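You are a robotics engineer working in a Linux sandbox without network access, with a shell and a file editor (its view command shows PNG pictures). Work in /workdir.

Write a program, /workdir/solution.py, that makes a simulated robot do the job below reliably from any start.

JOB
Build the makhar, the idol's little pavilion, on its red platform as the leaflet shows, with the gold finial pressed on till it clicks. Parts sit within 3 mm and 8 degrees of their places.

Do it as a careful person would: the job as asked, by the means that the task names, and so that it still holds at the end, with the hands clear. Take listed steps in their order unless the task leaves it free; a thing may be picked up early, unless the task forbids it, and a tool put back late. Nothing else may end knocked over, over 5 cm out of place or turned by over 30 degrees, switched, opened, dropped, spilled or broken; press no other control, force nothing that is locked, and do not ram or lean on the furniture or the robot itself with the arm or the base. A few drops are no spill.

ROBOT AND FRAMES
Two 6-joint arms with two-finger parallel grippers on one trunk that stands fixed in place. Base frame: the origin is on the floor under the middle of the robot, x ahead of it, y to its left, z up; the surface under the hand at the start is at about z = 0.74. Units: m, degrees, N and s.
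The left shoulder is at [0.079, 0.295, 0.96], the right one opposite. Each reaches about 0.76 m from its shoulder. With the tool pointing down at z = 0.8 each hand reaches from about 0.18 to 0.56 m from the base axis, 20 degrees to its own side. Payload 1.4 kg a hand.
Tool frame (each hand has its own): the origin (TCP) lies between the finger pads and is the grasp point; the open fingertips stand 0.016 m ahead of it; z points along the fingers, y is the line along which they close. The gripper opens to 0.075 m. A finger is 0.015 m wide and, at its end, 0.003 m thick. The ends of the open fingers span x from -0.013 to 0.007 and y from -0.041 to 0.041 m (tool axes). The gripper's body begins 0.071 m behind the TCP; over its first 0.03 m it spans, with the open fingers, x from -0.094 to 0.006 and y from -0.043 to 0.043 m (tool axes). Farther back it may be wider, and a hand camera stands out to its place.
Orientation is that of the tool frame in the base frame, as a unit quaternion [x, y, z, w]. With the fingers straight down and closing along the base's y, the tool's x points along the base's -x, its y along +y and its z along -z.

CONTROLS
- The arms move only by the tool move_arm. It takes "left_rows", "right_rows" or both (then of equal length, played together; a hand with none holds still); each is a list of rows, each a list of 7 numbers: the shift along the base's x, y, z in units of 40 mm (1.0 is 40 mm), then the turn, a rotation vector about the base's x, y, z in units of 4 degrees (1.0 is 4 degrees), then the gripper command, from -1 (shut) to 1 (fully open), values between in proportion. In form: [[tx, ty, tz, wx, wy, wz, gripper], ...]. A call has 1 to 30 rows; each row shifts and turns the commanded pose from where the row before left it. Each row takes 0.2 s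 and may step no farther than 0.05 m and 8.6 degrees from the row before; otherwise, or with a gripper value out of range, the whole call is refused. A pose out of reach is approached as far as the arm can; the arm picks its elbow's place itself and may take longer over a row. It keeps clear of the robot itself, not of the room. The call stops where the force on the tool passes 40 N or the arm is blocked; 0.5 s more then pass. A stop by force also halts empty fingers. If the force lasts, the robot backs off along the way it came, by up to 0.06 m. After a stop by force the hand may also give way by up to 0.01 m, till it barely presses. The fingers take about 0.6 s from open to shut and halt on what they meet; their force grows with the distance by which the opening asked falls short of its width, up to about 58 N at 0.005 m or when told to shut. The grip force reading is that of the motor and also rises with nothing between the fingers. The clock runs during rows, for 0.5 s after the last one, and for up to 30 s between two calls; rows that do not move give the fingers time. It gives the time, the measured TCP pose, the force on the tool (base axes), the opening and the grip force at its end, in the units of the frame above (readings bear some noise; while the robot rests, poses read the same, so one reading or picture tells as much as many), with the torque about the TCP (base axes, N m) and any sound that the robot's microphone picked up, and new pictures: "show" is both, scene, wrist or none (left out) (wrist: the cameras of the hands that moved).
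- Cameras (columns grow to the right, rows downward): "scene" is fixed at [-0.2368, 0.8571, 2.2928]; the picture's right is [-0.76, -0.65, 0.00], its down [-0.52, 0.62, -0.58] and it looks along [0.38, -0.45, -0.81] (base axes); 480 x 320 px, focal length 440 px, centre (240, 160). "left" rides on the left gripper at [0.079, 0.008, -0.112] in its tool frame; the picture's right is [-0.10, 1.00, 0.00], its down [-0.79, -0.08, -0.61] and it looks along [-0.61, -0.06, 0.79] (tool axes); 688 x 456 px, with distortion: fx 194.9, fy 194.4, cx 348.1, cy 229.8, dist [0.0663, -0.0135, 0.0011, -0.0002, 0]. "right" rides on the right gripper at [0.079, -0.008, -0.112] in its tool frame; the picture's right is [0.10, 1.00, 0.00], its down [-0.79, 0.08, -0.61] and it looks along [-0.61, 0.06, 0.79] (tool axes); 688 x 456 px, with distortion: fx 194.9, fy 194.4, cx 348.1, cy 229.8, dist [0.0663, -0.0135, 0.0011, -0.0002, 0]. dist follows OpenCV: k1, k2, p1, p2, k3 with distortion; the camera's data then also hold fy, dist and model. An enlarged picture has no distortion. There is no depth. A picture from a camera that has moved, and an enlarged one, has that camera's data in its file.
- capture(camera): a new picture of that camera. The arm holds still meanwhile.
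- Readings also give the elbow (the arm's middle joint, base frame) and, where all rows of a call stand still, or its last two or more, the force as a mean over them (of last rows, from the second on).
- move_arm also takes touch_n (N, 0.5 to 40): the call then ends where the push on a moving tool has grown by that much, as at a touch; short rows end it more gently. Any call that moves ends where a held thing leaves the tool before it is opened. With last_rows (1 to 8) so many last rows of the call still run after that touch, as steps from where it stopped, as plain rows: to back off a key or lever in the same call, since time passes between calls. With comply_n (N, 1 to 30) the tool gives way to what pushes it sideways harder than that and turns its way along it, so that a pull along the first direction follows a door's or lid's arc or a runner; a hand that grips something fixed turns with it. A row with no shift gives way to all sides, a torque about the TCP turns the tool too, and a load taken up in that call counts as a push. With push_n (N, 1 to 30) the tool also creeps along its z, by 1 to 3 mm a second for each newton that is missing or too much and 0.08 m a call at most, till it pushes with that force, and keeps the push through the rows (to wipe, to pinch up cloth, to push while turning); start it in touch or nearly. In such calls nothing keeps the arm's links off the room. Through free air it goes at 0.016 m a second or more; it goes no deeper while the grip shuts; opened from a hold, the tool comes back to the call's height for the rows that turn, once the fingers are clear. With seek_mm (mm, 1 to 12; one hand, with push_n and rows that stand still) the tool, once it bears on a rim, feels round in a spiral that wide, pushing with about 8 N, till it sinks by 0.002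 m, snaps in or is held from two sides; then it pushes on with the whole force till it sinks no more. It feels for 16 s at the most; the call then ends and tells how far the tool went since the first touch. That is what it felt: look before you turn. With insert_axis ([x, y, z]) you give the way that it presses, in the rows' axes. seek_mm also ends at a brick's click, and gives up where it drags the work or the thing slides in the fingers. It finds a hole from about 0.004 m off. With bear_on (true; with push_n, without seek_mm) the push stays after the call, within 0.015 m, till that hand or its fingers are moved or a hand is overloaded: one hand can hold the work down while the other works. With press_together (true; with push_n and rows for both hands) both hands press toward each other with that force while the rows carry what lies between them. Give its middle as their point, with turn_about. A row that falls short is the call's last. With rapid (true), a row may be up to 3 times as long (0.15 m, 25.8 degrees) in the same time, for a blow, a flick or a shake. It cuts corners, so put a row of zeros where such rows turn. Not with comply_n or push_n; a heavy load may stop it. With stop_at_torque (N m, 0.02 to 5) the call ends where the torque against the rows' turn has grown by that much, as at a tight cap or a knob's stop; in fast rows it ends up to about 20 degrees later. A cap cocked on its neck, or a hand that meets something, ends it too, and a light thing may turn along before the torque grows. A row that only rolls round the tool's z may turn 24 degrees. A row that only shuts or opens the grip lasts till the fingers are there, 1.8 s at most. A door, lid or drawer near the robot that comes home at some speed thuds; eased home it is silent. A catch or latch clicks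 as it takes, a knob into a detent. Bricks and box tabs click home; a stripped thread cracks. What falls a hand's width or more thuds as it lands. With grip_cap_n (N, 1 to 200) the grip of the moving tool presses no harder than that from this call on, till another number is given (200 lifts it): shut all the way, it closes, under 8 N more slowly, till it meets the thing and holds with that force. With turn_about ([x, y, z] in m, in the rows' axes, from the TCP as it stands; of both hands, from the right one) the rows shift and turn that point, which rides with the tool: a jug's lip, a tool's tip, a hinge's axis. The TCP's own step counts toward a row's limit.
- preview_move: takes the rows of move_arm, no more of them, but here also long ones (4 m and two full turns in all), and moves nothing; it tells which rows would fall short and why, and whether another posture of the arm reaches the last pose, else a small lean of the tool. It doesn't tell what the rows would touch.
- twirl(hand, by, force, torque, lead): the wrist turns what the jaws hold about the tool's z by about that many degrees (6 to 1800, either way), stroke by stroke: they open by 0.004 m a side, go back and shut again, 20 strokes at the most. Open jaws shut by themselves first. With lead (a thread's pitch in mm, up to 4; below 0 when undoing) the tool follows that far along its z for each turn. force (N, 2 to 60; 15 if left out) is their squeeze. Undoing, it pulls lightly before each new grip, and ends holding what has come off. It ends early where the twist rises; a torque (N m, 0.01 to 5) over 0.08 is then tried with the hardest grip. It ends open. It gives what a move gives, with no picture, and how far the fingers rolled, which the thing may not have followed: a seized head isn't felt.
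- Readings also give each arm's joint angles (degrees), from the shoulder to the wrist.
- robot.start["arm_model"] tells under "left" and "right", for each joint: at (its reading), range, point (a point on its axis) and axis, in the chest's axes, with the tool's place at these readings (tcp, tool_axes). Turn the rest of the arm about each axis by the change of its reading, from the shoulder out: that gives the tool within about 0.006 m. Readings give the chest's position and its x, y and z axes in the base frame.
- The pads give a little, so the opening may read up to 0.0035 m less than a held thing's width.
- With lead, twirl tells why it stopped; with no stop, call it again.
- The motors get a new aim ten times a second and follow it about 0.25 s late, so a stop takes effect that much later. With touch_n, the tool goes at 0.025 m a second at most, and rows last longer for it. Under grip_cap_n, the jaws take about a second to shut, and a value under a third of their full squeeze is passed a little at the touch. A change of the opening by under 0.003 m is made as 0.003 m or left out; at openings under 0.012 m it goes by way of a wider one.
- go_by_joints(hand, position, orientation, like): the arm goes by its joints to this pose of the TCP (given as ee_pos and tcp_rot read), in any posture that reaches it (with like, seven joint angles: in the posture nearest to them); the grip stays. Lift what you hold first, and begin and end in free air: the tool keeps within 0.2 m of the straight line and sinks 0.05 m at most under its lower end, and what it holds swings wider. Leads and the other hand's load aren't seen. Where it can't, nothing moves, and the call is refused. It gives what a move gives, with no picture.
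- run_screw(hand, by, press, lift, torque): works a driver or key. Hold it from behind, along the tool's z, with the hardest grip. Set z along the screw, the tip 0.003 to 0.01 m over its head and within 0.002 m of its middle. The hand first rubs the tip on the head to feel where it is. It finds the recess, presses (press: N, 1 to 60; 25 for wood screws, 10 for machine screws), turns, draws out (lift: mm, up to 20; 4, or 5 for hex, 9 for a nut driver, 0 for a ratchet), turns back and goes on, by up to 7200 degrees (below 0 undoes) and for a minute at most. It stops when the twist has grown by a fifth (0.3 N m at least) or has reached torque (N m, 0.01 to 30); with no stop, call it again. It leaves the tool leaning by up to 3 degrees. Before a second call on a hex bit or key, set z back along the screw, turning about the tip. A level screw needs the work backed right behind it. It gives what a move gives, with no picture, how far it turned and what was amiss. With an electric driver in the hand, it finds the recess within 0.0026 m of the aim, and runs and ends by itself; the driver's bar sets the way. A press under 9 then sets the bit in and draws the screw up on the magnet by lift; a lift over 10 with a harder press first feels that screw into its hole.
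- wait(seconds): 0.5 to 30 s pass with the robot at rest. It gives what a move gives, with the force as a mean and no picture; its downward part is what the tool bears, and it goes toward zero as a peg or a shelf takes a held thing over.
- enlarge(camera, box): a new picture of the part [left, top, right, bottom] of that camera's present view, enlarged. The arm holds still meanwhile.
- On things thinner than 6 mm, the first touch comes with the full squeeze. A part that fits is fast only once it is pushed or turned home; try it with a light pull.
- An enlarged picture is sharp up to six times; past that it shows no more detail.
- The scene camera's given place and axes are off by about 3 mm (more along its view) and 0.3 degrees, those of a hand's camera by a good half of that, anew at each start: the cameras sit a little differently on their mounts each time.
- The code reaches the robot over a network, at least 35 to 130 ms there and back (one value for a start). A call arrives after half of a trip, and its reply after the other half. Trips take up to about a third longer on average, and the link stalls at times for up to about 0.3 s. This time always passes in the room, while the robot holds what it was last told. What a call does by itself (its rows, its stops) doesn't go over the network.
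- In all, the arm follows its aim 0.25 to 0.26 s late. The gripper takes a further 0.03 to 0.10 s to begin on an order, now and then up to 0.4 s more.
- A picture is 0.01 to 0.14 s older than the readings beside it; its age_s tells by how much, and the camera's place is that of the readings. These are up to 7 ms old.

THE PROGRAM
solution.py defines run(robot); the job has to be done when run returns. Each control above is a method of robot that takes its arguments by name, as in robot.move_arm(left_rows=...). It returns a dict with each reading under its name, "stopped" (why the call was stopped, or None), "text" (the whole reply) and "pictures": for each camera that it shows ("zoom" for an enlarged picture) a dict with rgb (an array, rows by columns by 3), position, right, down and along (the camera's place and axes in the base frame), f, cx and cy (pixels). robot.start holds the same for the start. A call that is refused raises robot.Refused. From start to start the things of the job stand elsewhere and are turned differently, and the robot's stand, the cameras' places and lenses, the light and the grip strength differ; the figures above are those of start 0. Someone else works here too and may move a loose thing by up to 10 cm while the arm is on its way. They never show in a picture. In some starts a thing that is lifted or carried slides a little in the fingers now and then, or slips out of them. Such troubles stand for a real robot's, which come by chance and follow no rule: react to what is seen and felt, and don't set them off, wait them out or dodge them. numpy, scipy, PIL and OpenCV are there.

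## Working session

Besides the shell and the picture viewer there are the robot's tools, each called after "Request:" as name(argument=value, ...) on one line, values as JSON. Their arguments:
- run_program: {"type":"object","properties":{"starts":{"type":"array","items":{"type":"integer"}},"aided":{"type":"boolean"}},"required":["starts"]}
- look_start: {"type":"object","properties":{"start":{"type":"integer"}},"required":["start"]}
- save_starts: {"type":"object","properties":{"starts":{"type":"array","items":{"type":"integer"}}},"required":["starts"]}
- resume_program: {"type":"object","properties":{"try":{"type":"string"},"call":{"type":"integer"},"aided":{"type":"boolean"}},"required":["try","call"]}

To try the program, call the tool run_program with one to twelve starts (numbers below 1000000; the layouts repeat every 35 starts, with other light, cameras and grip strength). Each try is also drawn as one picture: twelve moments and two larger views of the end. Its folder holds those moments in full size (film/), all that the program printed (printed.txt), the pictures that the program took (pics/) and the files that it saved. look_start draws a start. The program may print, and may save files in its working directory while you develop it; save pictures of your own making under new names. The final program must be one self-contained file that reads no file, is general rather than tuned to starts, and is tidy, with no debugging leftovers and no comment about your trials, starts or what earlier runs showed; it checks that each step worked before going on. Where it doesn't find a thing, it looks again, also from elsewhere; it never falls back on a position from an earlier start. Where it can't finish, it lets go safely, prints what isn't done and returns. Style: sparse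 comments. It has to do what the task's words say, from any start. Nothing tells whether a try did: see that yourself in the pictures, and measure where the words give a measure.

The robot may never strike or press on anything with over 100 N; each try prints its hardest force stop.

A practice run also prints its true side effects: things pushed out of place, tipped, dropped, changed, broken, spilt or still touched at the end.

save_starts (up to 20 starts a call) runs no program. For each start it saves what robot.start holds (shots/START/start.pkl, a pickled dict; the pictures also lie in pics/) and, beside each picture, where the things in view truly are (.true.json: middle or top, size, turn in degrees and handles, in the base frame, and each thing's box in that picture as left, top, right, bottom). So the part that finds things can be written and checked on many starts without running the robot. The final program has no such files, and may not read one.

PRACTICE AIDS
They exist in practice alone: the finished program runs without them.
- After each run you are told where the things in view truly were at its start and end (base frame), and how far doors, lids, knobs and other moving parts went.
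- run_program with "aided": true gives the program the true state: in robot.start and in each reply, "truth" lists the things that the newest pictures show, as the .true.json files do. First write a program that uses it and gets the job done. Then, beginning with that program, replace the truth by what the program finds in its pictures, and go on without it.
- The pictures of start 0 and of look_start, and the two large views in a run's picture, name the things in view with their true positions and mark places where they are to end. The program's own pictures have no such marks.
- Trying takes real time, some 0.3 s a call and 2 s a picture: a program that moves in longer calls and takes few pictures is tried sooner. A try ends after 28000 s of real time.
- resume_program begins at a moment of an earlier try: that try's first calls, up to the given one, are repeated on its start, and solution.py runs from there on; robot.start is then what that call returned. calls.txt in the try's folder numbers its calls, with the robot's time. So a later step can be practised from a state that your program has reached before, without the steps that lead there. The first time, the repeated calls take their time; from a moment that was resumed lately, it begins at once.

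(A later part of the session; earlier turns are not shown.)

Request:
run_program(starts=[0,1,7,12,2,13,30,3,17,28,26,14])

```text
start 0: the program ran to its end; ended at 246 s after 268 calls; force stops 0; side effects: none; picture: runs/031_start0/film.png
truly, at the start (base frame, m): red platform middle [0.49, 0.071, 0.759], turned -92.0 degrees; yellow seat middle [0.322, 0.242, 0.761], turned -16.0 degrees; green back panel middle [0.483, -0.335, 0.812], turned 0.0 degrees; green railing middle [0.438, -0.125, 0.779], turned -90.0 degrees; green railing middle [0.438, -0.225, 0.779], turned -90.0 degrees; cream pillar middle [0.61, -0.345, 0.859], turned -90.0 degrees; cream pillar middle [0.61, -0.265, 0.859], turned -90.0 degrees; cream pillar middle [0.61, -0.185, 0.859], turned -90.0 degrees; cream pillar middle [0.61, -0.105, 0.859], turned -90.0 degrees; red beam middle [0.334, -0.175, 0.766], turned -90.0 degrees; orange arch middle [0.493, -0.18, 0.783], turned -90.0 degrees; red beam middle [0.388, -0.175, 0.766], turned -90.0 degrees; orange arch middle [0.549, -0.18, 0.783], turned -90.0 degrees; red roof middle [0.543, 0.315, 0.794], turned -90.0 degrees; yellow corner dome middle [0.345, 0.467, 0.768], turned 77.0 degrees; yellow corner dome middle [0.47, 0.474, 0.768], turned -78.0 degrees
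truly, at the end (base frame, m): red platform middle [0.549, 0.044, 0.759], turned -93.0 degrees; yellow seat middle [0.554, 0.044, 0.777], turned -93.0 degrees; green back panel middle [0.483, -0.335, 0.812], turned 0.0 degrees; green railing middle [0.554, 0.122, 0.783], turned -3.0 degrees; green railing middle [0.545, -0.034, 0.783], turned -3.0 degrees; cream pillar middle [0.61, -0.345, 0.859], turned -90.0 degrees; cream pillar middle [0.61, -0.265, 0.859], turned -90.0 degrees; cream pillar middle [0.61, -0.185, 0.859], turned -90.0 degrees; cream pillar middle [0.61, -0.105, 0.859], turned -90.0 degrees; red beam middle [0.334, -0.175, 0.766], turned -90.0 degrees; orange arch middle [0.493, -0.18, 0.783], turned -90.0 degrees; red beam middle [0.388, -0.175, 0.766], turned -90.0 degrees; orange arch middle [0.549, -0.18, 0.783], turned -90.0 degrees; red roof middle [0.543, 0.315, 0.794], turned -90.0 degrees; yellow corner dome middle [0.345, 0.467, 0.768], turned 76.0 degrees; yellow corner dome middle [0.47, 0.474, 0.768], turned -78.0 degrees
Not finished: the back panel couldn't be put in place. Not in place: ['back panel', 'pillar', 'pillar', 'pillar', 'pillar', 'beam', 'beam', 'arch', 'arch', 'roof', 'corner dome', 'corner dome', 'corner dome', 'corner dome', 'orange dome', 'green dome', 'finial']

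start 1: the program ran to its end; ended at 348 s after 353 calls; force stops 0; side effects: none; picture: runs/031_start1/film.png
truly, at the start (base frame, m): red platform middle [0.545, -0.043, 0.759], turned -90.0 degrees; yellow seat middle [0.309, 0.131, 0.761], turned 59.0 degrees; green back panel middle [0.483, -0.435, 0.812], turned 0.0 degrees; green railing middle [0.438, -0.225, 0.779], turned -90.0 degrees; green railing middle [0.438, -0.325, 0.779], turned -90.0 degrees; cream pillar middle [0.61, -0.445, 0.859], turned -90.0 degrees; cream pillar middle [0.61, -0.365, 0.859], turned -90.0 degrees; cream pillar middle [0.61, -0.285, 0.859], turned -90.0 degrees; cream pillar middle [0.61, -0.205, 0.859], turned -90.0 degrees; red beam middle [0.334, -0.275, 0.766], turned -90.0 degrees; orange arch middle [0.493, -0.28, 0.783], turned -90.0 degrees; red beam middle [0.388, -0.275, 0.766], turned -90.0 degrees; orange arch middle [0.549, -0.28, 0.783], turned -90.0 degrees; red roof middle [0.543, 0.215, 0.794], turned -90.0 degrees; yellow corner dome middle [0.46, 0.452, 0.756], turned -25.0 degrees; yellow corner dome middle [0.297, 0.422, 0.756], turned -64.0 degrees
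truly, at the end (base frame, m): red platform middle [0.545, -0.043, 0.759], turned -90.0 degrees; yellow seat middle [0.55, -0.042, 0.777], turned 0.0 degrees; green back panel middle [0.36, -0.032, 0.794], turned -48.0 degrees; green railing middle [0.545, 0.035, 0.783], turned 0.0 degrees; green railing middle [0.545, -0.121, 0.783], turned -180.0 degrees; cream pillar middle [0.61, -0.445, 0.859], turned -90.0 degrees; cream pillar middle [0.61, -0.365, 0.859], turned -90.0 degrees; cream pillar middle [0.61, -0.285, 0.859], turned -90.0 degrees; cream pillar middle [0.61, -0.205, 0.859], turned -90.0 degrees; red beam middle [0.334, -0.275, 0.766], turned -90.0 degrees; orange arch middle [0.493, -0.28, 0.783], turned -90.0 degrees; red beam middle [0.388, -0.275, 0.766], turned -90.0 degrees; orange arch middle [0.549, -0.28, 0.783], turned -90.0 degrees; red roof middle [0.561, 0.259, 0.794], turned -89.0 degrees; yellow corner dome middle [0.46, 0.452, 0.756], turned -25.0 degrees; yellow corner dome middle [0.297, 0.422, 0.756], turned -64.0 degrees
Not finished: the back panel couldn't be put in place. Not in place: ['back panel', 'pillar', 'pillar', 'pillar', 'pillar', 'beam', 'beam', 'arch', 'arch', 'roof', 'corner dome', 'corner dome', 'corner dome', 'corner dome', 'orange dome', 'green dome', 'finial']

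start 7: the program ran to its end; ended at 229 s after 270 calls; force stops 0; side effects: none; picture: runs/031_start7/film.png
truly, at the start (base frame, m): red platform middle [0.472, -0.083, 0.759], turned -86.0 degrees; yellow seat middle [0.278, 0.089, 0.761], turned -107.0 degrees; green back panel middle [0.433, -0.485, 0.812], turned 0.0 degrees; green railing middle [0.388, -0.275, 0.779], turned -90.0 degrees; green railing middle [0.388, -0.375, 0.779], turned -90.0 degrees; cream pillar middle [0.56, -0.495, 0.859], turned -90.0 degrees; cream pillar middle [0.56, -0.415, 0.859], turned -90.0 degrees; cream pillar middle [0.56, -0.335, 0.859], turned -90.0 degrees; cream pillar middle [0.56, -0.255, 0.859], turned -90.0 degrees; red beam middle [0.284, -0.325, 0.766], turned -90.0 degrees; orange arch middle [0.443, -0.33, 0.783], turned -90.0 degrees; red beam middle [0.338, -0.325, 0.766], turned -90.0 degrees; orange arch middle [0.499, -0.33, 0.783], turned -90.0 degrees; red roof middle [0.493, 0.165, 0.794], turned -90.0 degrees; yellow corner dome middle [0.354, 0.401, 0.756], turned 110.0 degrees; yellow corner dome middle [0.309, 0.333, 0.768], turned 17.0 degrees
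truly, at the end (base frame, m): red platform middle [0.472, -0.083, 0.759], turned -86.0 degrees; yellow seat middle [0.478, -0.083, 0.777], turned -176.0 degrees; green back panel middle [0.433, -0.487, 0.813], turned 0.0 degrees; green railing middle [0.466, -0.006, 0.783], turned 4.0 degrees; green railing middle [0.361, -0.446, 0.761], turned 83.0 degrees; cream pillar middle [0.56, -0.495, 0.859], turned -90.0 degrees; cream pillar middle [0.56, -0.415, 0.859], turned -90.0 degrees; cream pillar middle [0.56, -0.335, 0.859], turned -90.0 degrees; cream pillar middle [0.56, -0.255, 0.859], turned -90.0 degrees; red beam middle [0.284, -0.325, 0.766], turned -90.0 degrees; orange arch middle [0.443, -0.33, 0.783], turned -90.0 degrees; red beam middle [0.338, -0.325, 0.766], turned -90.0 degrees; orange arch middle [0.499, -0.33, 0.783], turned -90.0 degrees; red roof middle [0.503, 0.22, 0.794], turned -90.0 degrees; yellow corner dome middle [0.354, 0.401, 0.756], turned 110.0 degrees; yellow corner dome middle [0.309, 0.333, 0.768], turned 17.0 degrees
Not finished: the railing couldn't be put in place. Not in place: ['railing', 'back panel', 'pillar', 'pillar', 'pillar', 'pillar', 'beam', 'beam', 'arch', 'arch', 'roof', 'corner dome', 'corner dome', 'corner dome', 'corner dome', 'orange dome', 'green dome', 'finial']

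start 12: the program ran to its end; ended at 327 s after 370 calls; force stops 0; side effects: none; picture: runs/031_start12/film.png
truly, at the start (base frame, m): red platform middle [0.47, 0.007, 0.759], turned -81.0 degrees; yellow seat middle [0.403, 0.19, 0.761], turned -90.0 degrees; green back panel middle [0.533, -0.385, 0.812], turned 0.0 degrees; green railing middle [0.488, -0.175, 0.779], turned -90.0 degrees; green railing middle [0.488, -0.275, 0.779], turned -90.0 degrees; cream pillar middle [0.66, -0.395, 0.859], turned -90.0 degrees; cream pillar middle [0.66, -0.315, 0.859], turned -90.0 degrees; cream pillar middle [0.66, -0.235, 0.859], turned -90.0 degrees; cream pillar middle [0.66, -0.155, 0.859], turned -90.0 degrees; red beam middle [0.384, -0.225, 0.766], turned -90.0 degrees; orange arch middle [0.462, -0.34, 0.763], turned -1.0 degrees; red beam middle [0.438, -0.225, 0.766], turned -90.0 degrees; orange arch middle [0.599, -0.23, 0.783], turned -90.0 degrees; red roof middle [0.593, 0.265, 0.794], turned -90.0 degrees; yellow corner dome middle [0.327, 0.376, 0.75], turned -64.0 degrees; yellow corner dome middle [0.462, 0.469, 0.756], turned 17.0 degrees
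truly, at the end (base frame, m): red platform middle [0.47, 0.007, 0.759], turned -81.0 degrees; yellow seat middle [0.476, 0.008, 0.777], turned 9.0 degrees; green back panel middle [0.524, 0.015, 0.816], turned 99.0 degrees; green railing middle [0.458, 0.083, 0.783], turned -171.0 degrees; green railing middle [0.483, -0.07, 0.783], turned -171.0 degrees; cream pillar middle [0.66, -0.395, 0.859], turned -90.0 degrees; cream pillar middle [0.66, -0.315, 0.859], turned -90.0 degrees; cream pillar middle [0.66, -0.235, 0.859], turned -90.0 degrees; cream pillar middle [0.66, -0.155, 0.859], turned -90.0 degrees; red beam middle [0.384, -0.225, 0.766], turned -90.0 degrees; orange arch middle [0.462, -0.34, 0.763], turned -1.0 degrees; red beam middle [0.438, -0.225, 0.766], turned -90.0 degrees; orange arch middle [0.599, -0.23, 0.783], turned -90.0 degrees; red roof middle [0.593, 0.265, 0.794], turned -90.0 degrees; yellow corner dome middle [0.327, 0.376, 0.75], turned -64.0 degrees; yellow corner dome middle [0.462, 0.469, 0.756], turned 17.0 degrees

start 2: the program ran to its end; ended at 480 s after 534 calls; force stops 0; side effects: none; picture: runs/031_start2/film.png
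truly, at the start (base frame, m): red platform middle [0.464, 0.014, 0.759], turned -102.0 degrees; yellow seat middle [0.301, 0.184, 0.759], turned 50.0 degrees; green back panel middle [0.483, -0.385, 0.812], turned 0.0 degrees; green railing middle [0.438, -0.175, 0.779], turned -90.0 degrees; green railing middle [0.438, -0.275, 0.779], turned -90.0 degrees; cream pillar middle [0.61, -0.395, 0.859], turned -90.0 degrees; cream pillar middle [0.61, -0.315, 0.859], turned -90.0 degrees; cream pillar middle [0.61, -0.235, 0.859], turned -90.0 degrees; cream pillar middle [0.61, -0.155, 0.859], turned -90.0 degrees; red beam middle [0.334, -0.225, 0.766], turned -90.0 degrees; orange arch middle [0.493, -0.23, 0.783], turned -90.0 degrees; red beam middle [0.388, -0.225, 0.766], turned -90.0 degrees; orange arch middle [0.549, -0.23, 0.783], turned -90.0 degrees; red roof middle [0.543, 0.265, 0.794], turned -90.0 degrees; yellow corner dome middle [0.314, 0.441, 0.768], turned -72.0 degrees; yellow corner dome middle [0.351, 0.5, 0.756], turned -177.0 degrees
truly, at the end (base frame, m): red platform middle [0.464, 0.014, 0.759], turned -102.0 degrees; yellow seat middle [0.468, 0.013, 0.777], turned 168.0 degrees; green back panel middle [0.517, 0.003, 0.816], turned 78.0 degrees; green railing middle [0.48, 0.09, 0.783], turned -12.0 degrees; green railing middle [0.448, -0.06, 0.783], turned 168.0 degrees; cream pillar middle [0.426, 0.102, 0.857], turned -22.0 degrees; cream pillar middle [0.501, -0.074, 0.857], turned -22.0 degrees; cream pillar middle [0.394, -0.051, 0.857], turned -12.0 degrees; cream pillar middle [0.534, 0.079, 0.857], turned -72.0 degrees; red beam middle [0.334, -0.225, 0.766], turned -90.0 degrees; orange arch middle [0.492, -0.23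, 0.783], turned -90.0 degrees; red beam middle [0.388, -0.225, 0.766], turned -90.0 degrees; orange arch middle [0.548, -0.229, 0.783], turned -90.0 degrees; red roof middle [0.543, 0.265, 0.794], turned -90.0 degrees; yellow corner dome middle [0.314, 0.441, 0.768], turned -72.0 degrees; yellow corner dome middle [0.351, 0.5, 0.756], turned -177.0 degrees

start 13: the program ran to its end; ended at 4451 s after 7374 calls; force stops 0; side effects: none; picture: runs/031_start13/film.png
truly, at the start (base frame, m): red platform middle [0.527, 0.056, 0.759], turned -88.0 degrees; yellow seat middle [0.353, 0.24, 0.761], turned -90.0 degrees; green back panel middle [0.483, -0.335, 0.812], turned 0.0 degrees; green railing middle [0.438, -0.125, 0.779], turned -90.0 degrees; green railing middle [0.438, -0.225, 0.779], turned -90.0 degrees; cream pillar middle [0.61, -0.345, 0.859], turned -90.0 degrees; cream pillar middle [0.61, -0.265, 0.859], turned -90.0 degrees; cream pillar middle [0.61, -0.185, 0.859], turned -90.0 degrees; cream pillar middle [0.61, -0.105, 0.859], turned -90.0 degrees; red beam middle [0.334, -0.175, 0.766], turned -90.0 degrees; orange arch middle [0.493, -0.18, 0.783], turned -90.0 degrees; red beam middle [0.388, -0.175, 0.766], turned -90.0 degrees; orange arch middle [0.549, -0.18, 0.783], turned -90.0 degrees; red roof middle [0.543, 0.315, 0.794], turned -90.0 degrees; yellow corner dome middle [0.354, 0.487, 0.768], turned 0.0 degrees; yellow corner dome middle [0.51, 0.558, 0.756], turned -109.0 degrees
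truly, at the end (base frame, m): red platform middle [0.526, 0.058, 0.759], turned -87.0 degrees; yellow seat middle [0.531, 0.058, 0.777], turned -178.0 degrees; green back panel middle [0.581, 0.06, 0.816], turned 93.0 degrees; green railing middle [0.522, 0.136, 0.783], turned 3.0 degrees; green railing middle [0.53, -0.02, 0.783], turned -177.0 degrees; cream pillar middle [0.467, 0.133, 0.857], turned -55.0 degrees; cream pillar middle [0.584, -0.018, 0.857], turned -57.0 degrees; cream pillar middle [0.678, -0.16, 0.839], turned -99.0 degrees; cream pillar middle [0.577, 0.138, 0.857], turned -41.0 degrees; red beam middle [0.328, -0.161, 0.766], turned -86.0 degrees; orange arch middle [0.487, -0.155, 0.783], turned -86.0 degrees; red beam middle [0.382, -0.157, 0.766], turned -86.0 degrees; orange arch middle [0.542, -0.15, 0.783], turned -86.0 degrees; red roof middle [0.543, 0.315, 0.794], turned -90.0 degrees; yellow corner dome middle [0.354, 0.487, 0.768], turned 0.0 degrees; yellow corner dome middle [0.51, 0.558, 0.756], turned -109.0 degrees
Not finished: the pillar couldn't be put in place. Not in place: ['pillar', 'beam', 'beam', 'arch', 'arch', 'roof', 'corner dome', 'corner dome', 'corner dome', 'corner dome', 'orange dome', 'green dome', 'finial']

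start 30: the program ran to its end; ended at 486 s after 507 calls; force stops 0; side effects: none; picture: runs/031_start30/film.png
truly, at the start (base frame, m): red platform middle [0.455, -0.097, 0.759], turned -95.0 degrees; yellow seat middle [0.303, 0.09, 0.761], turned -90.0 degrees; green back panel middle [0.433, -0.485, 0.812], turned 0.0 degrees; green railing middle [0.388, -0.275, 0.779], turned -90.0 degrees; green railing middle [0.388, -0.375, 0.779], turned -90.0 degrees; cream pillar middle [0.56, -0.495, 0.859], turned -90.0 degrees; cream pillar middle [0.56, -0.415, 0.859], turned -90.0 degrees; cream pillar middle [0.56, -0.335, 0.859], turned -90.0 degrees; cream pillar middle [0.56, -0.255, 0.859], turned -90.0 degrees; red beam middle [0.284, -0.325, 0.766], turned -90.0 degrees; orange arch middle [0.443, -0.33, 0.783], turned -90.0 degrees; red beam middle [0.338, -0.325, 0.766], turned -90.0 degrees; orange arch middle [0.499, -0.33, 0.783], turned -90.0 degrees; red roof middle [0.493, 0.165, 0.794], turned -90.0 degrees; yellow corner dome middle [0.219, 0.291, 0.752], turned -91.0 degrees; yellow corner dome middle [0.382, 0.248, 0.768], turned -160.0 degrees
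truly, at the end (base frame, m): red platform middle [0.455, -0.097, 0.759], turned -95.0 degrees; yellow seat middle [0.46, -0.098, 0.777], turned 175.0 degrees; green back panel middle [0.509, -0.102, 0.816], turned 85.0 degrees; green railing middle [0.448, -0.175, 0.783], turned 175.0 degrees; green railing middle [0.462, -0.02, 0.783], turned -5.0 degrees; cream pillar middle [0.517, -0.025, 0.857], turned -66.0 degrees; cream pillar middle [0.502, -0.18, 0.857], turned -51.0 degrees; cream pillar middle [0.407, -0.015, 0.857], turned -67.0 degrees; cream pillar middle [0.393, -0.17, 0.857], turned -35.0 degrees; red beam middle [0.284, -0.325, 0.766], turned -90.0 degrees; orange arch middle [0.443, -0.33, 0.783], turned -90.0 degrees; red beam middle [0.338, -0.325, 0.766], turned -90.0 degrees; orange arch middle [0.499, -0.33, 0.783], turned -90.0 degrees; red roof middle [0.493, 0.165, 0.794], turned -90.0 degrees; yellow corner dome middle [0.219, 0.291, 0.752], turned -91.0 degrees; yellow corner dome middle [0.382, 0.248, 0.768], turned -160.0 degrees

start 3: the program ran to its end; ended at 856 s after 867 calls; force stops 0; side effects: none; picture: runs/031_start3/film.png
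truly, at the start (base frame, m): red platform middle [0.507, 0.05, 0.759], turned -94.0 degrees; yellow seat middle [0.32, 0.241, 0.761], turned 140.0 degrees; green back panel middle [0.483, -0.335, 0.812], turned 0.0 degrees; green railing middle [0.438, -0.125, 0.779], turned -90.0 degrees; green railing middle [0.438, -0.225, 0.779], turned -90.0 degrees; cream pillar middle [0.61, -0.345, 0.859], turned -90.0 degrees; cream pillar middle [0.61, -0.265, 0.859], turned -90.0 degrees; cream pillar middle [0.61, -0.185, 0.859], turned -90.0 degrees; cream pillar middle [0.61, -0.105, 0.859], turned -90.0 degrees; red beam middle [0.334, -0.175, 0.766], turned -90.0 degrees; orange arch middle [0.493, -0.18, 0.783], turned -90.0 degrees; red beam middle [0.388, -0.175, 0.766], turned -90.0 degrees; orange arch middle [0.549, -0.18, 0.783], turned -90.0 degrees; red roof middle [0.543, 0.315, 0.794], turned -90.0 degrees; yellow corner dome middle [0.423, 0.523, 0.756], turned -150.0 degrees; yellow corner dome middle [0.37, 0.449, 0.768], turned 33.0 degrees
truly, at the end (base frame, m): red platform middle [0.506, 0.05, 0.759], turned -94.0 degrees; yellow seat middle [0.511, 0.049, 0.777], turned -94.0 degrees; green back panel middle [0.561, 0.045, 0.816], turned 86.0 degrees; green railing middle [0.512, 0.127, 0.783], turned -4.0 degrees; green railing middle [0.501, -0.028, 0.783], turned 176.0 degrees; cream pillar middle [0.556, -0.032, 0.857], turned -64.0 degrees; cream pillar middle [0.457, 0.132, 0.857], turned -49.0 degrees; cream pillar middle [0.567, 0.123, 0.857], turned -94.0 degrees; cream pillar middle [0.446, -0.024, 0.857], turned -97.0 degrees; red beam middle [0.512, 0.128, 0.924], turned -4.0 degrees; orange arch middle [0.562, 0.045, 0.915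], turned -94.0 degrees; red beam middle [0.502, -0.028, 0.924], turned -4.0 degrees; orange arch middle [0.451, 0.053, 0.915], turned -94.0 degrees; red roof middle [0.507, 0.05, 0.984], turned -94.0 degrees; yellow corner dome middle [0.423, 0.523, 0.756], turned -150.0 degrees; yellow corner dome middle [0.37, 0.449, 0.768], turned 33.0 degrees

start 17: the program ran to its end; ended at 752 s after 784 calls; force stops 0; side effects: none; picture: runs/031_start17/film.png
truly, at the start (base frame, m): red platform middle [0.462, -0.091, 0.759], turned -82.0 degrees; yellow seat middle [0.265, 0.091, 0.761], turned 62.0 degrees; green back panel middle [0.433, -0.485, 0.812], turned 0.0 degrees; green railing middle [0.388, -0.275, 0.779], turned -90.0 degrees; green railing middle [0.388, -0.375, 0.779], turned -90.0 degrees; cream pillar middle [0.56, -0.495, 0.859], turned -90.0 degrees; cream pillar middle [0.56, -0.415, 0.859], turned -90.0 degrees; cream pillar middle [0.56, -0.335, 0.859], turned -90.0 degrees; cream pillar middle [0.56, -0.255, 0.859], turned -90.0 degrees; red beam middle [0.284, -0.325, 0.766], turned -90.0 degrees; orange arch middle [0.443, -0.33, 0.783], turned -90.0 degrees; red beam middle [0.338, -0.325, 0.766], turned -90.0 degrees; orange arch middle [0.499, -0.33, 0.783], turned -90.0 degrees; red roof middle [0.493, 0.165, 0.794], turned -90.0 degrees; yellow corner dome middle [0.223, 0.28, 0.752], turned 86.0 degrees; yellow corner dome middle [0.484, 0.342, 0.768], turned -36.0 degrees
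truly, at the end (base frame, m): red platform middle [0.462, -0.091, 0.759], turned -82.0 degrees; yellow seat middle [0.467, -0.09, 0.777], turned 8.0 degrees; green back panel middle [0.516, -0.083, 0.816], turned -82.0 degrees; green railing middle [0.473, -0.168, 0.783], turned -172.0 degrees; green railing middle [0.451, -0.013, 0.783], turned 8.0 degrees; cream pillar middle [0.505, -0.006, 0.857], turned -52.0 degrees; cream pillar middle [0.527, -0.16, 0.857], turned -42.0 degrees; cream pillar middle [0.396, -0.021, 0.857], turned 9.0 degrees; cream pillar middle [0.419, -0.176, 0.857], turned 113.0 degrees; red beam middle [0.473, -0.169, 0.924], turned 8.0 degrees; orange arch middle [0.516, -0.084, 0.915], turned -82.0 degrees; red beam middle [0.451, -0.014, 0.924], turned 8.0 degrees; orange arch middle [0.407, -0.098, 0.915], turned -82.0 degrees; red roof middle [0.462, -0.091, 0.984], turned -82.0 degrees; yellow corner dome middle [0.223, 0.28, 0.752], turned 86.0 degrees; yellow corner dome middle [0.484, 0.342, 0.768], turned -36.0 degrees

start 28: the program ran to its end; ended at 690 s after 720 calls; force stops 0; side effects: none; picture: runs/031_start28/film.png
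truly, at the start (base frame, m): red platform middle [0.473, -0.042, 0.759], turned -91.0 degrees; yellow seat middle [0.353, 0.14, 0.761], turned -90.0 degrees; green back panel middle [0.483, -0.435, 0.812], turned 0.0 degrees; green railing middle [0.438, -0.225, 0.779], turned -90.0 degrees; green railing middle [0.438, -0.325, 0.779], turned -90.0 degrees; cream pillar middle [0.61, -0.445, 0.859], turned -90.0 degrees; cream pillar middle [0.61, -0.365, 0.859], turned -90.0 degrees; cream pillar middle [0.61, -0.285, 0.859], turned -90.0 degrees; cream pillar middle [0.61, -0.205, 0.859], turned -90.0 degrees; red beam middle [0.334, -0.275, 0.766], turned -90.0 degrees; orange arch middle [0.493, -0.28, 0.783], turned -90.0 degrees; red beam middle [0.388, -0.275, 0.766], turned -90.0 degrees; orange arch middle [0.549, -0.28, 0.783], turned -90.0 degrees; red roof middle [0.543, 0.215, 0.794], turned -90.0 degrees; yellow corner dome middle [0.391, 0.393, 0.768], turned -55.0 degrees; yellow corner dome middle [0.427, 0.326, 0.768], turned 20.0 degrees
truly, at the end (base frame, m): red platform middle [0.473, -0.042, 0.759], turned -91.0 degrees; yellow seat middle [0.478, -0.042, 0.777], turned 178.0 degrees; green back panel middle [0.528, -0.044, 0.816], turned 89.0 degrees; green railing middle [0.475, 0.036, 0.783], turned 178.0 degrees; green railing middle [0.471, -0.12, 0.783], turned -1.0 degrees; cream pillar middle [0.53, 0.035, 0.857], turned -61.0 degrees; cream pillar middle [0.416, -0.119, 0.857], turned -17.0 degrees; cream pillar middle [0.526, -0.121, 0.857], turned -76.0 degrees; cream pillar middle [0.42, 0.038, 0.857], turned -76.0 degrees; red beam middle [0.471, -0.12, 0.924], turned 178.0 degrees; orange arch middle [0.528, -0.044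, 0.915], turned -92.0 degrees; red beam middle [0.475, 0.036, 0.924], turned 179.0 degrees; orange arch middle [0.418, -0.041, 0.915], turned -91.0 degrees; red roof middle [0.473, -0.041, 0.984], turned -91.0 degrees; yellow corner dome middle [0.391, 0.393, 0.768], turned -55.0 degrees; yellow corner dome middle [0.427, 0.326, 0.768], turned 20.0 degrees

start 26: the program ran to its end; ended at 1289 s after 1297 calls; force stops 0; side effects: none; picture: runs/031_start26/film.png
truly, at the start (base frame, m): red platform middle [0.508, 0.008, 0.759], turned -85.0 degrees; yellow seat middle [0.331, 0.201, 0.761], turned 10.0 degrees; green back panel middle [0.483, -0.385, 0.812], turned 0.0 degrees; green railing middle [0.438, -0.175, 0.779], turned -90.0 degrees; green railing middle [0.438, -0.275, 0.779], turned -90.0 degrees; cream pillar middle [0.61, -0.395, 0.859], turned -90.0 degrees; cream pillar middle [0.61, -0.315, 0.859], turned -90.0 degrees; cream pillar middle [0.61, -0.235, 0.859], turned -90.0 degrees; cream pillar middle [0.61, -0.155, 0.859], turned -90.0 degrees; red beam middle [0.334, -0.225, 0.766], turned -90.0 degrees; orange arch middle [0.493, -0.23, 0.783], turned -90.0 degrees; red beam middle [0.388, -0.225, 0.766], turned -90.0 degrees; orange arch middle [0.549, -0.23, 0.783], turned -90.0 degrees; red roof middle [0.543, 0.265, 0.794], turned -90.0 degrees; yellow corner dome middle [0.489, 0.499, 0.756], turned -18.0 degrees; yellow corner dome middle [0.378, 0.483, 0.756], turned 3.0 degrees
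truly, at the end (base frame, m): red platform middle [0.508, 0.008, 0.759], turned -85.0 degrees; yellow seat middle [0.514, 0.009, 0.777], turned -85.0 degrees; green back panel middle [0.563, 0.013, 0.816], turned 95.0 degrees; green railing middle [0.501, 0.086, 0.783], turned 5.0 degrees; green railing middle [0.515, -0.07, 0.783], turned 5.0 degrees; cream pillar middle [0.447, 0.081, 0.857], turned -24.0 degrees; cream pillar middle [0.57, -0.065, 0.857], turned -70.0 degrees; cream pillar middle [0.461, -0.075, 0.857], turned -25.0 degrees; cream pillar middle [0.556, 0.09, 0.857], turned -80.0 degrees; red beam middle [0.502, 0.085, 0.924], turned 5.0 degrees; orange arch middle [0.454, 0.003, 0.915], turned -85.0 degrees; red beam middle [0.516, -0.07, 0.924], turned -175.0 degrees; orange arch middle [0.563, 0.012, 0.915], turned -85.0 degrees; red roof middle [0.508, 0.008, 0.984], turned -85.0 degrees; yellow corner dome middle [0.556, 0.09, 0.964], turned -37.0 degrees; yellow corner dome middle [0.46, -0.075, 0.964], turned 27.0 degrees
Finished: every part is in its place and the finial clicked.

start 14: the program ran to its end; ended at 1171 s after 1154 calls; force stops 0; side effects: none; picture: runs/031_start14/film.png
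truly, at the start (base frame, m): red platform middle [0.508, 0.016, 0.759], turned -88.0 degrees; yellow seat middle [0.294, 0.188, 0.758], turned 58.0 degrees; green back panel middle [0.483, -0.385, 0.812], turned 0.0 degrees; green railing middle [0.438, -0.175, 0.779], turned -90.0 degrees; green railing middle [0.438, -0.275, 0.779], turned -90.0 degrees; cream pillar middle [0.61, -0.395, 0.859], turned -90.0 degrees; cream pillar middle [0.61, -0.315, 0.859], turned -90.0 degrees; cream pillar middle [0.61, -0.235, 0.859], turned -90.0 degrees; cream pillar middle [0.61, -0.155, 0.859], turned -90.0 degrees; red beam middle [0.334, -0.225, 0.766], turned -90.0 degrees; orange arch middle [0.493, -0.23, 0.783], turned -90.0 degrees; red beam middle [0.388, -0.225, 0.766], turned -90.0 degrees; orange arch middle [0.549, -0.23, 0.783], turned -90.0 degrees; red roof middle [0.543, 0.265, 0.794], turned -90.0 degrees; yellow corner dome middle [0.477, 0.466, 0.756], turned -98.0 degrees; yellow corner dome middle [0.409, 0.379, 0.768], turned 5.0 degrees
truly, at the end (base frame, m): red platform middle [0.508, 0.015, 0.759], turned -88.0 degrees; yellow seat middle [0.512, 0.015, 0.777], turned -88.0 degrees; green back panel middle [0.563, 0.017, 0.816], turned 92.0 degrees; green railing middle [0.506, 0.093, 0.783], turned 2.0 degrees; green railing middle [0.511, -0.063, 0.783], turned 2.0 degrees; cream pillar middle [0.45, 0.091, 0.857], turned -28.0 degrees; cream pillar middle [0.565, -0.061, 0.857], turned -58.0 degrees; cream pillar middle [0.455, -0.064, 0.857], turned -28.0 degrees; cream pillar middle [0.56, 0.095, 0.857], turned -80.0 degrees; red beam middle [0.505, 0.093, 0.924], turned 2.0 degrees; orange arch middle [0.453, 0.013, 0.915],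 turned -88.0 degrees; red beam middle [0.51, -0.063, 0.924], turned -178.0 degrees; orange arch middle [0.563, 0.017, 0.915], turned -88.0 degrees; red roof middle [0.507, 0.015, 0.984], turned -88.0 degrees; yellow corner dome middle [0.559, 0.096, 0.964], turned 166.0 degrees; yellow corner dome middle [0.455, -0.064, 0.964], turned -129.0 degrees
Finished: every part is in its place and the finial clicked.
```

```bash
cd /workdir; ls; ls src; wc -l src/*
```

```text
exp
keep
pics
runs
shots
solution.py
src
start0
tools
__pycache__
arms.py
eyes.py
job.py
kin.py
plans.py
reach.py
shapes.py
sight.py
world.py
      0 src/__pycache__
    215 src/arms.py
    339 src/eyes.py
    503 src/job.py
    104 src/kin.py
    225 src/plans.py
    317 src/reach.py
    292 src/shapes.py
    251 src/sight.py
    305 src/world.py
   2551 totalwc: src/__pycache__: Is a directory
```

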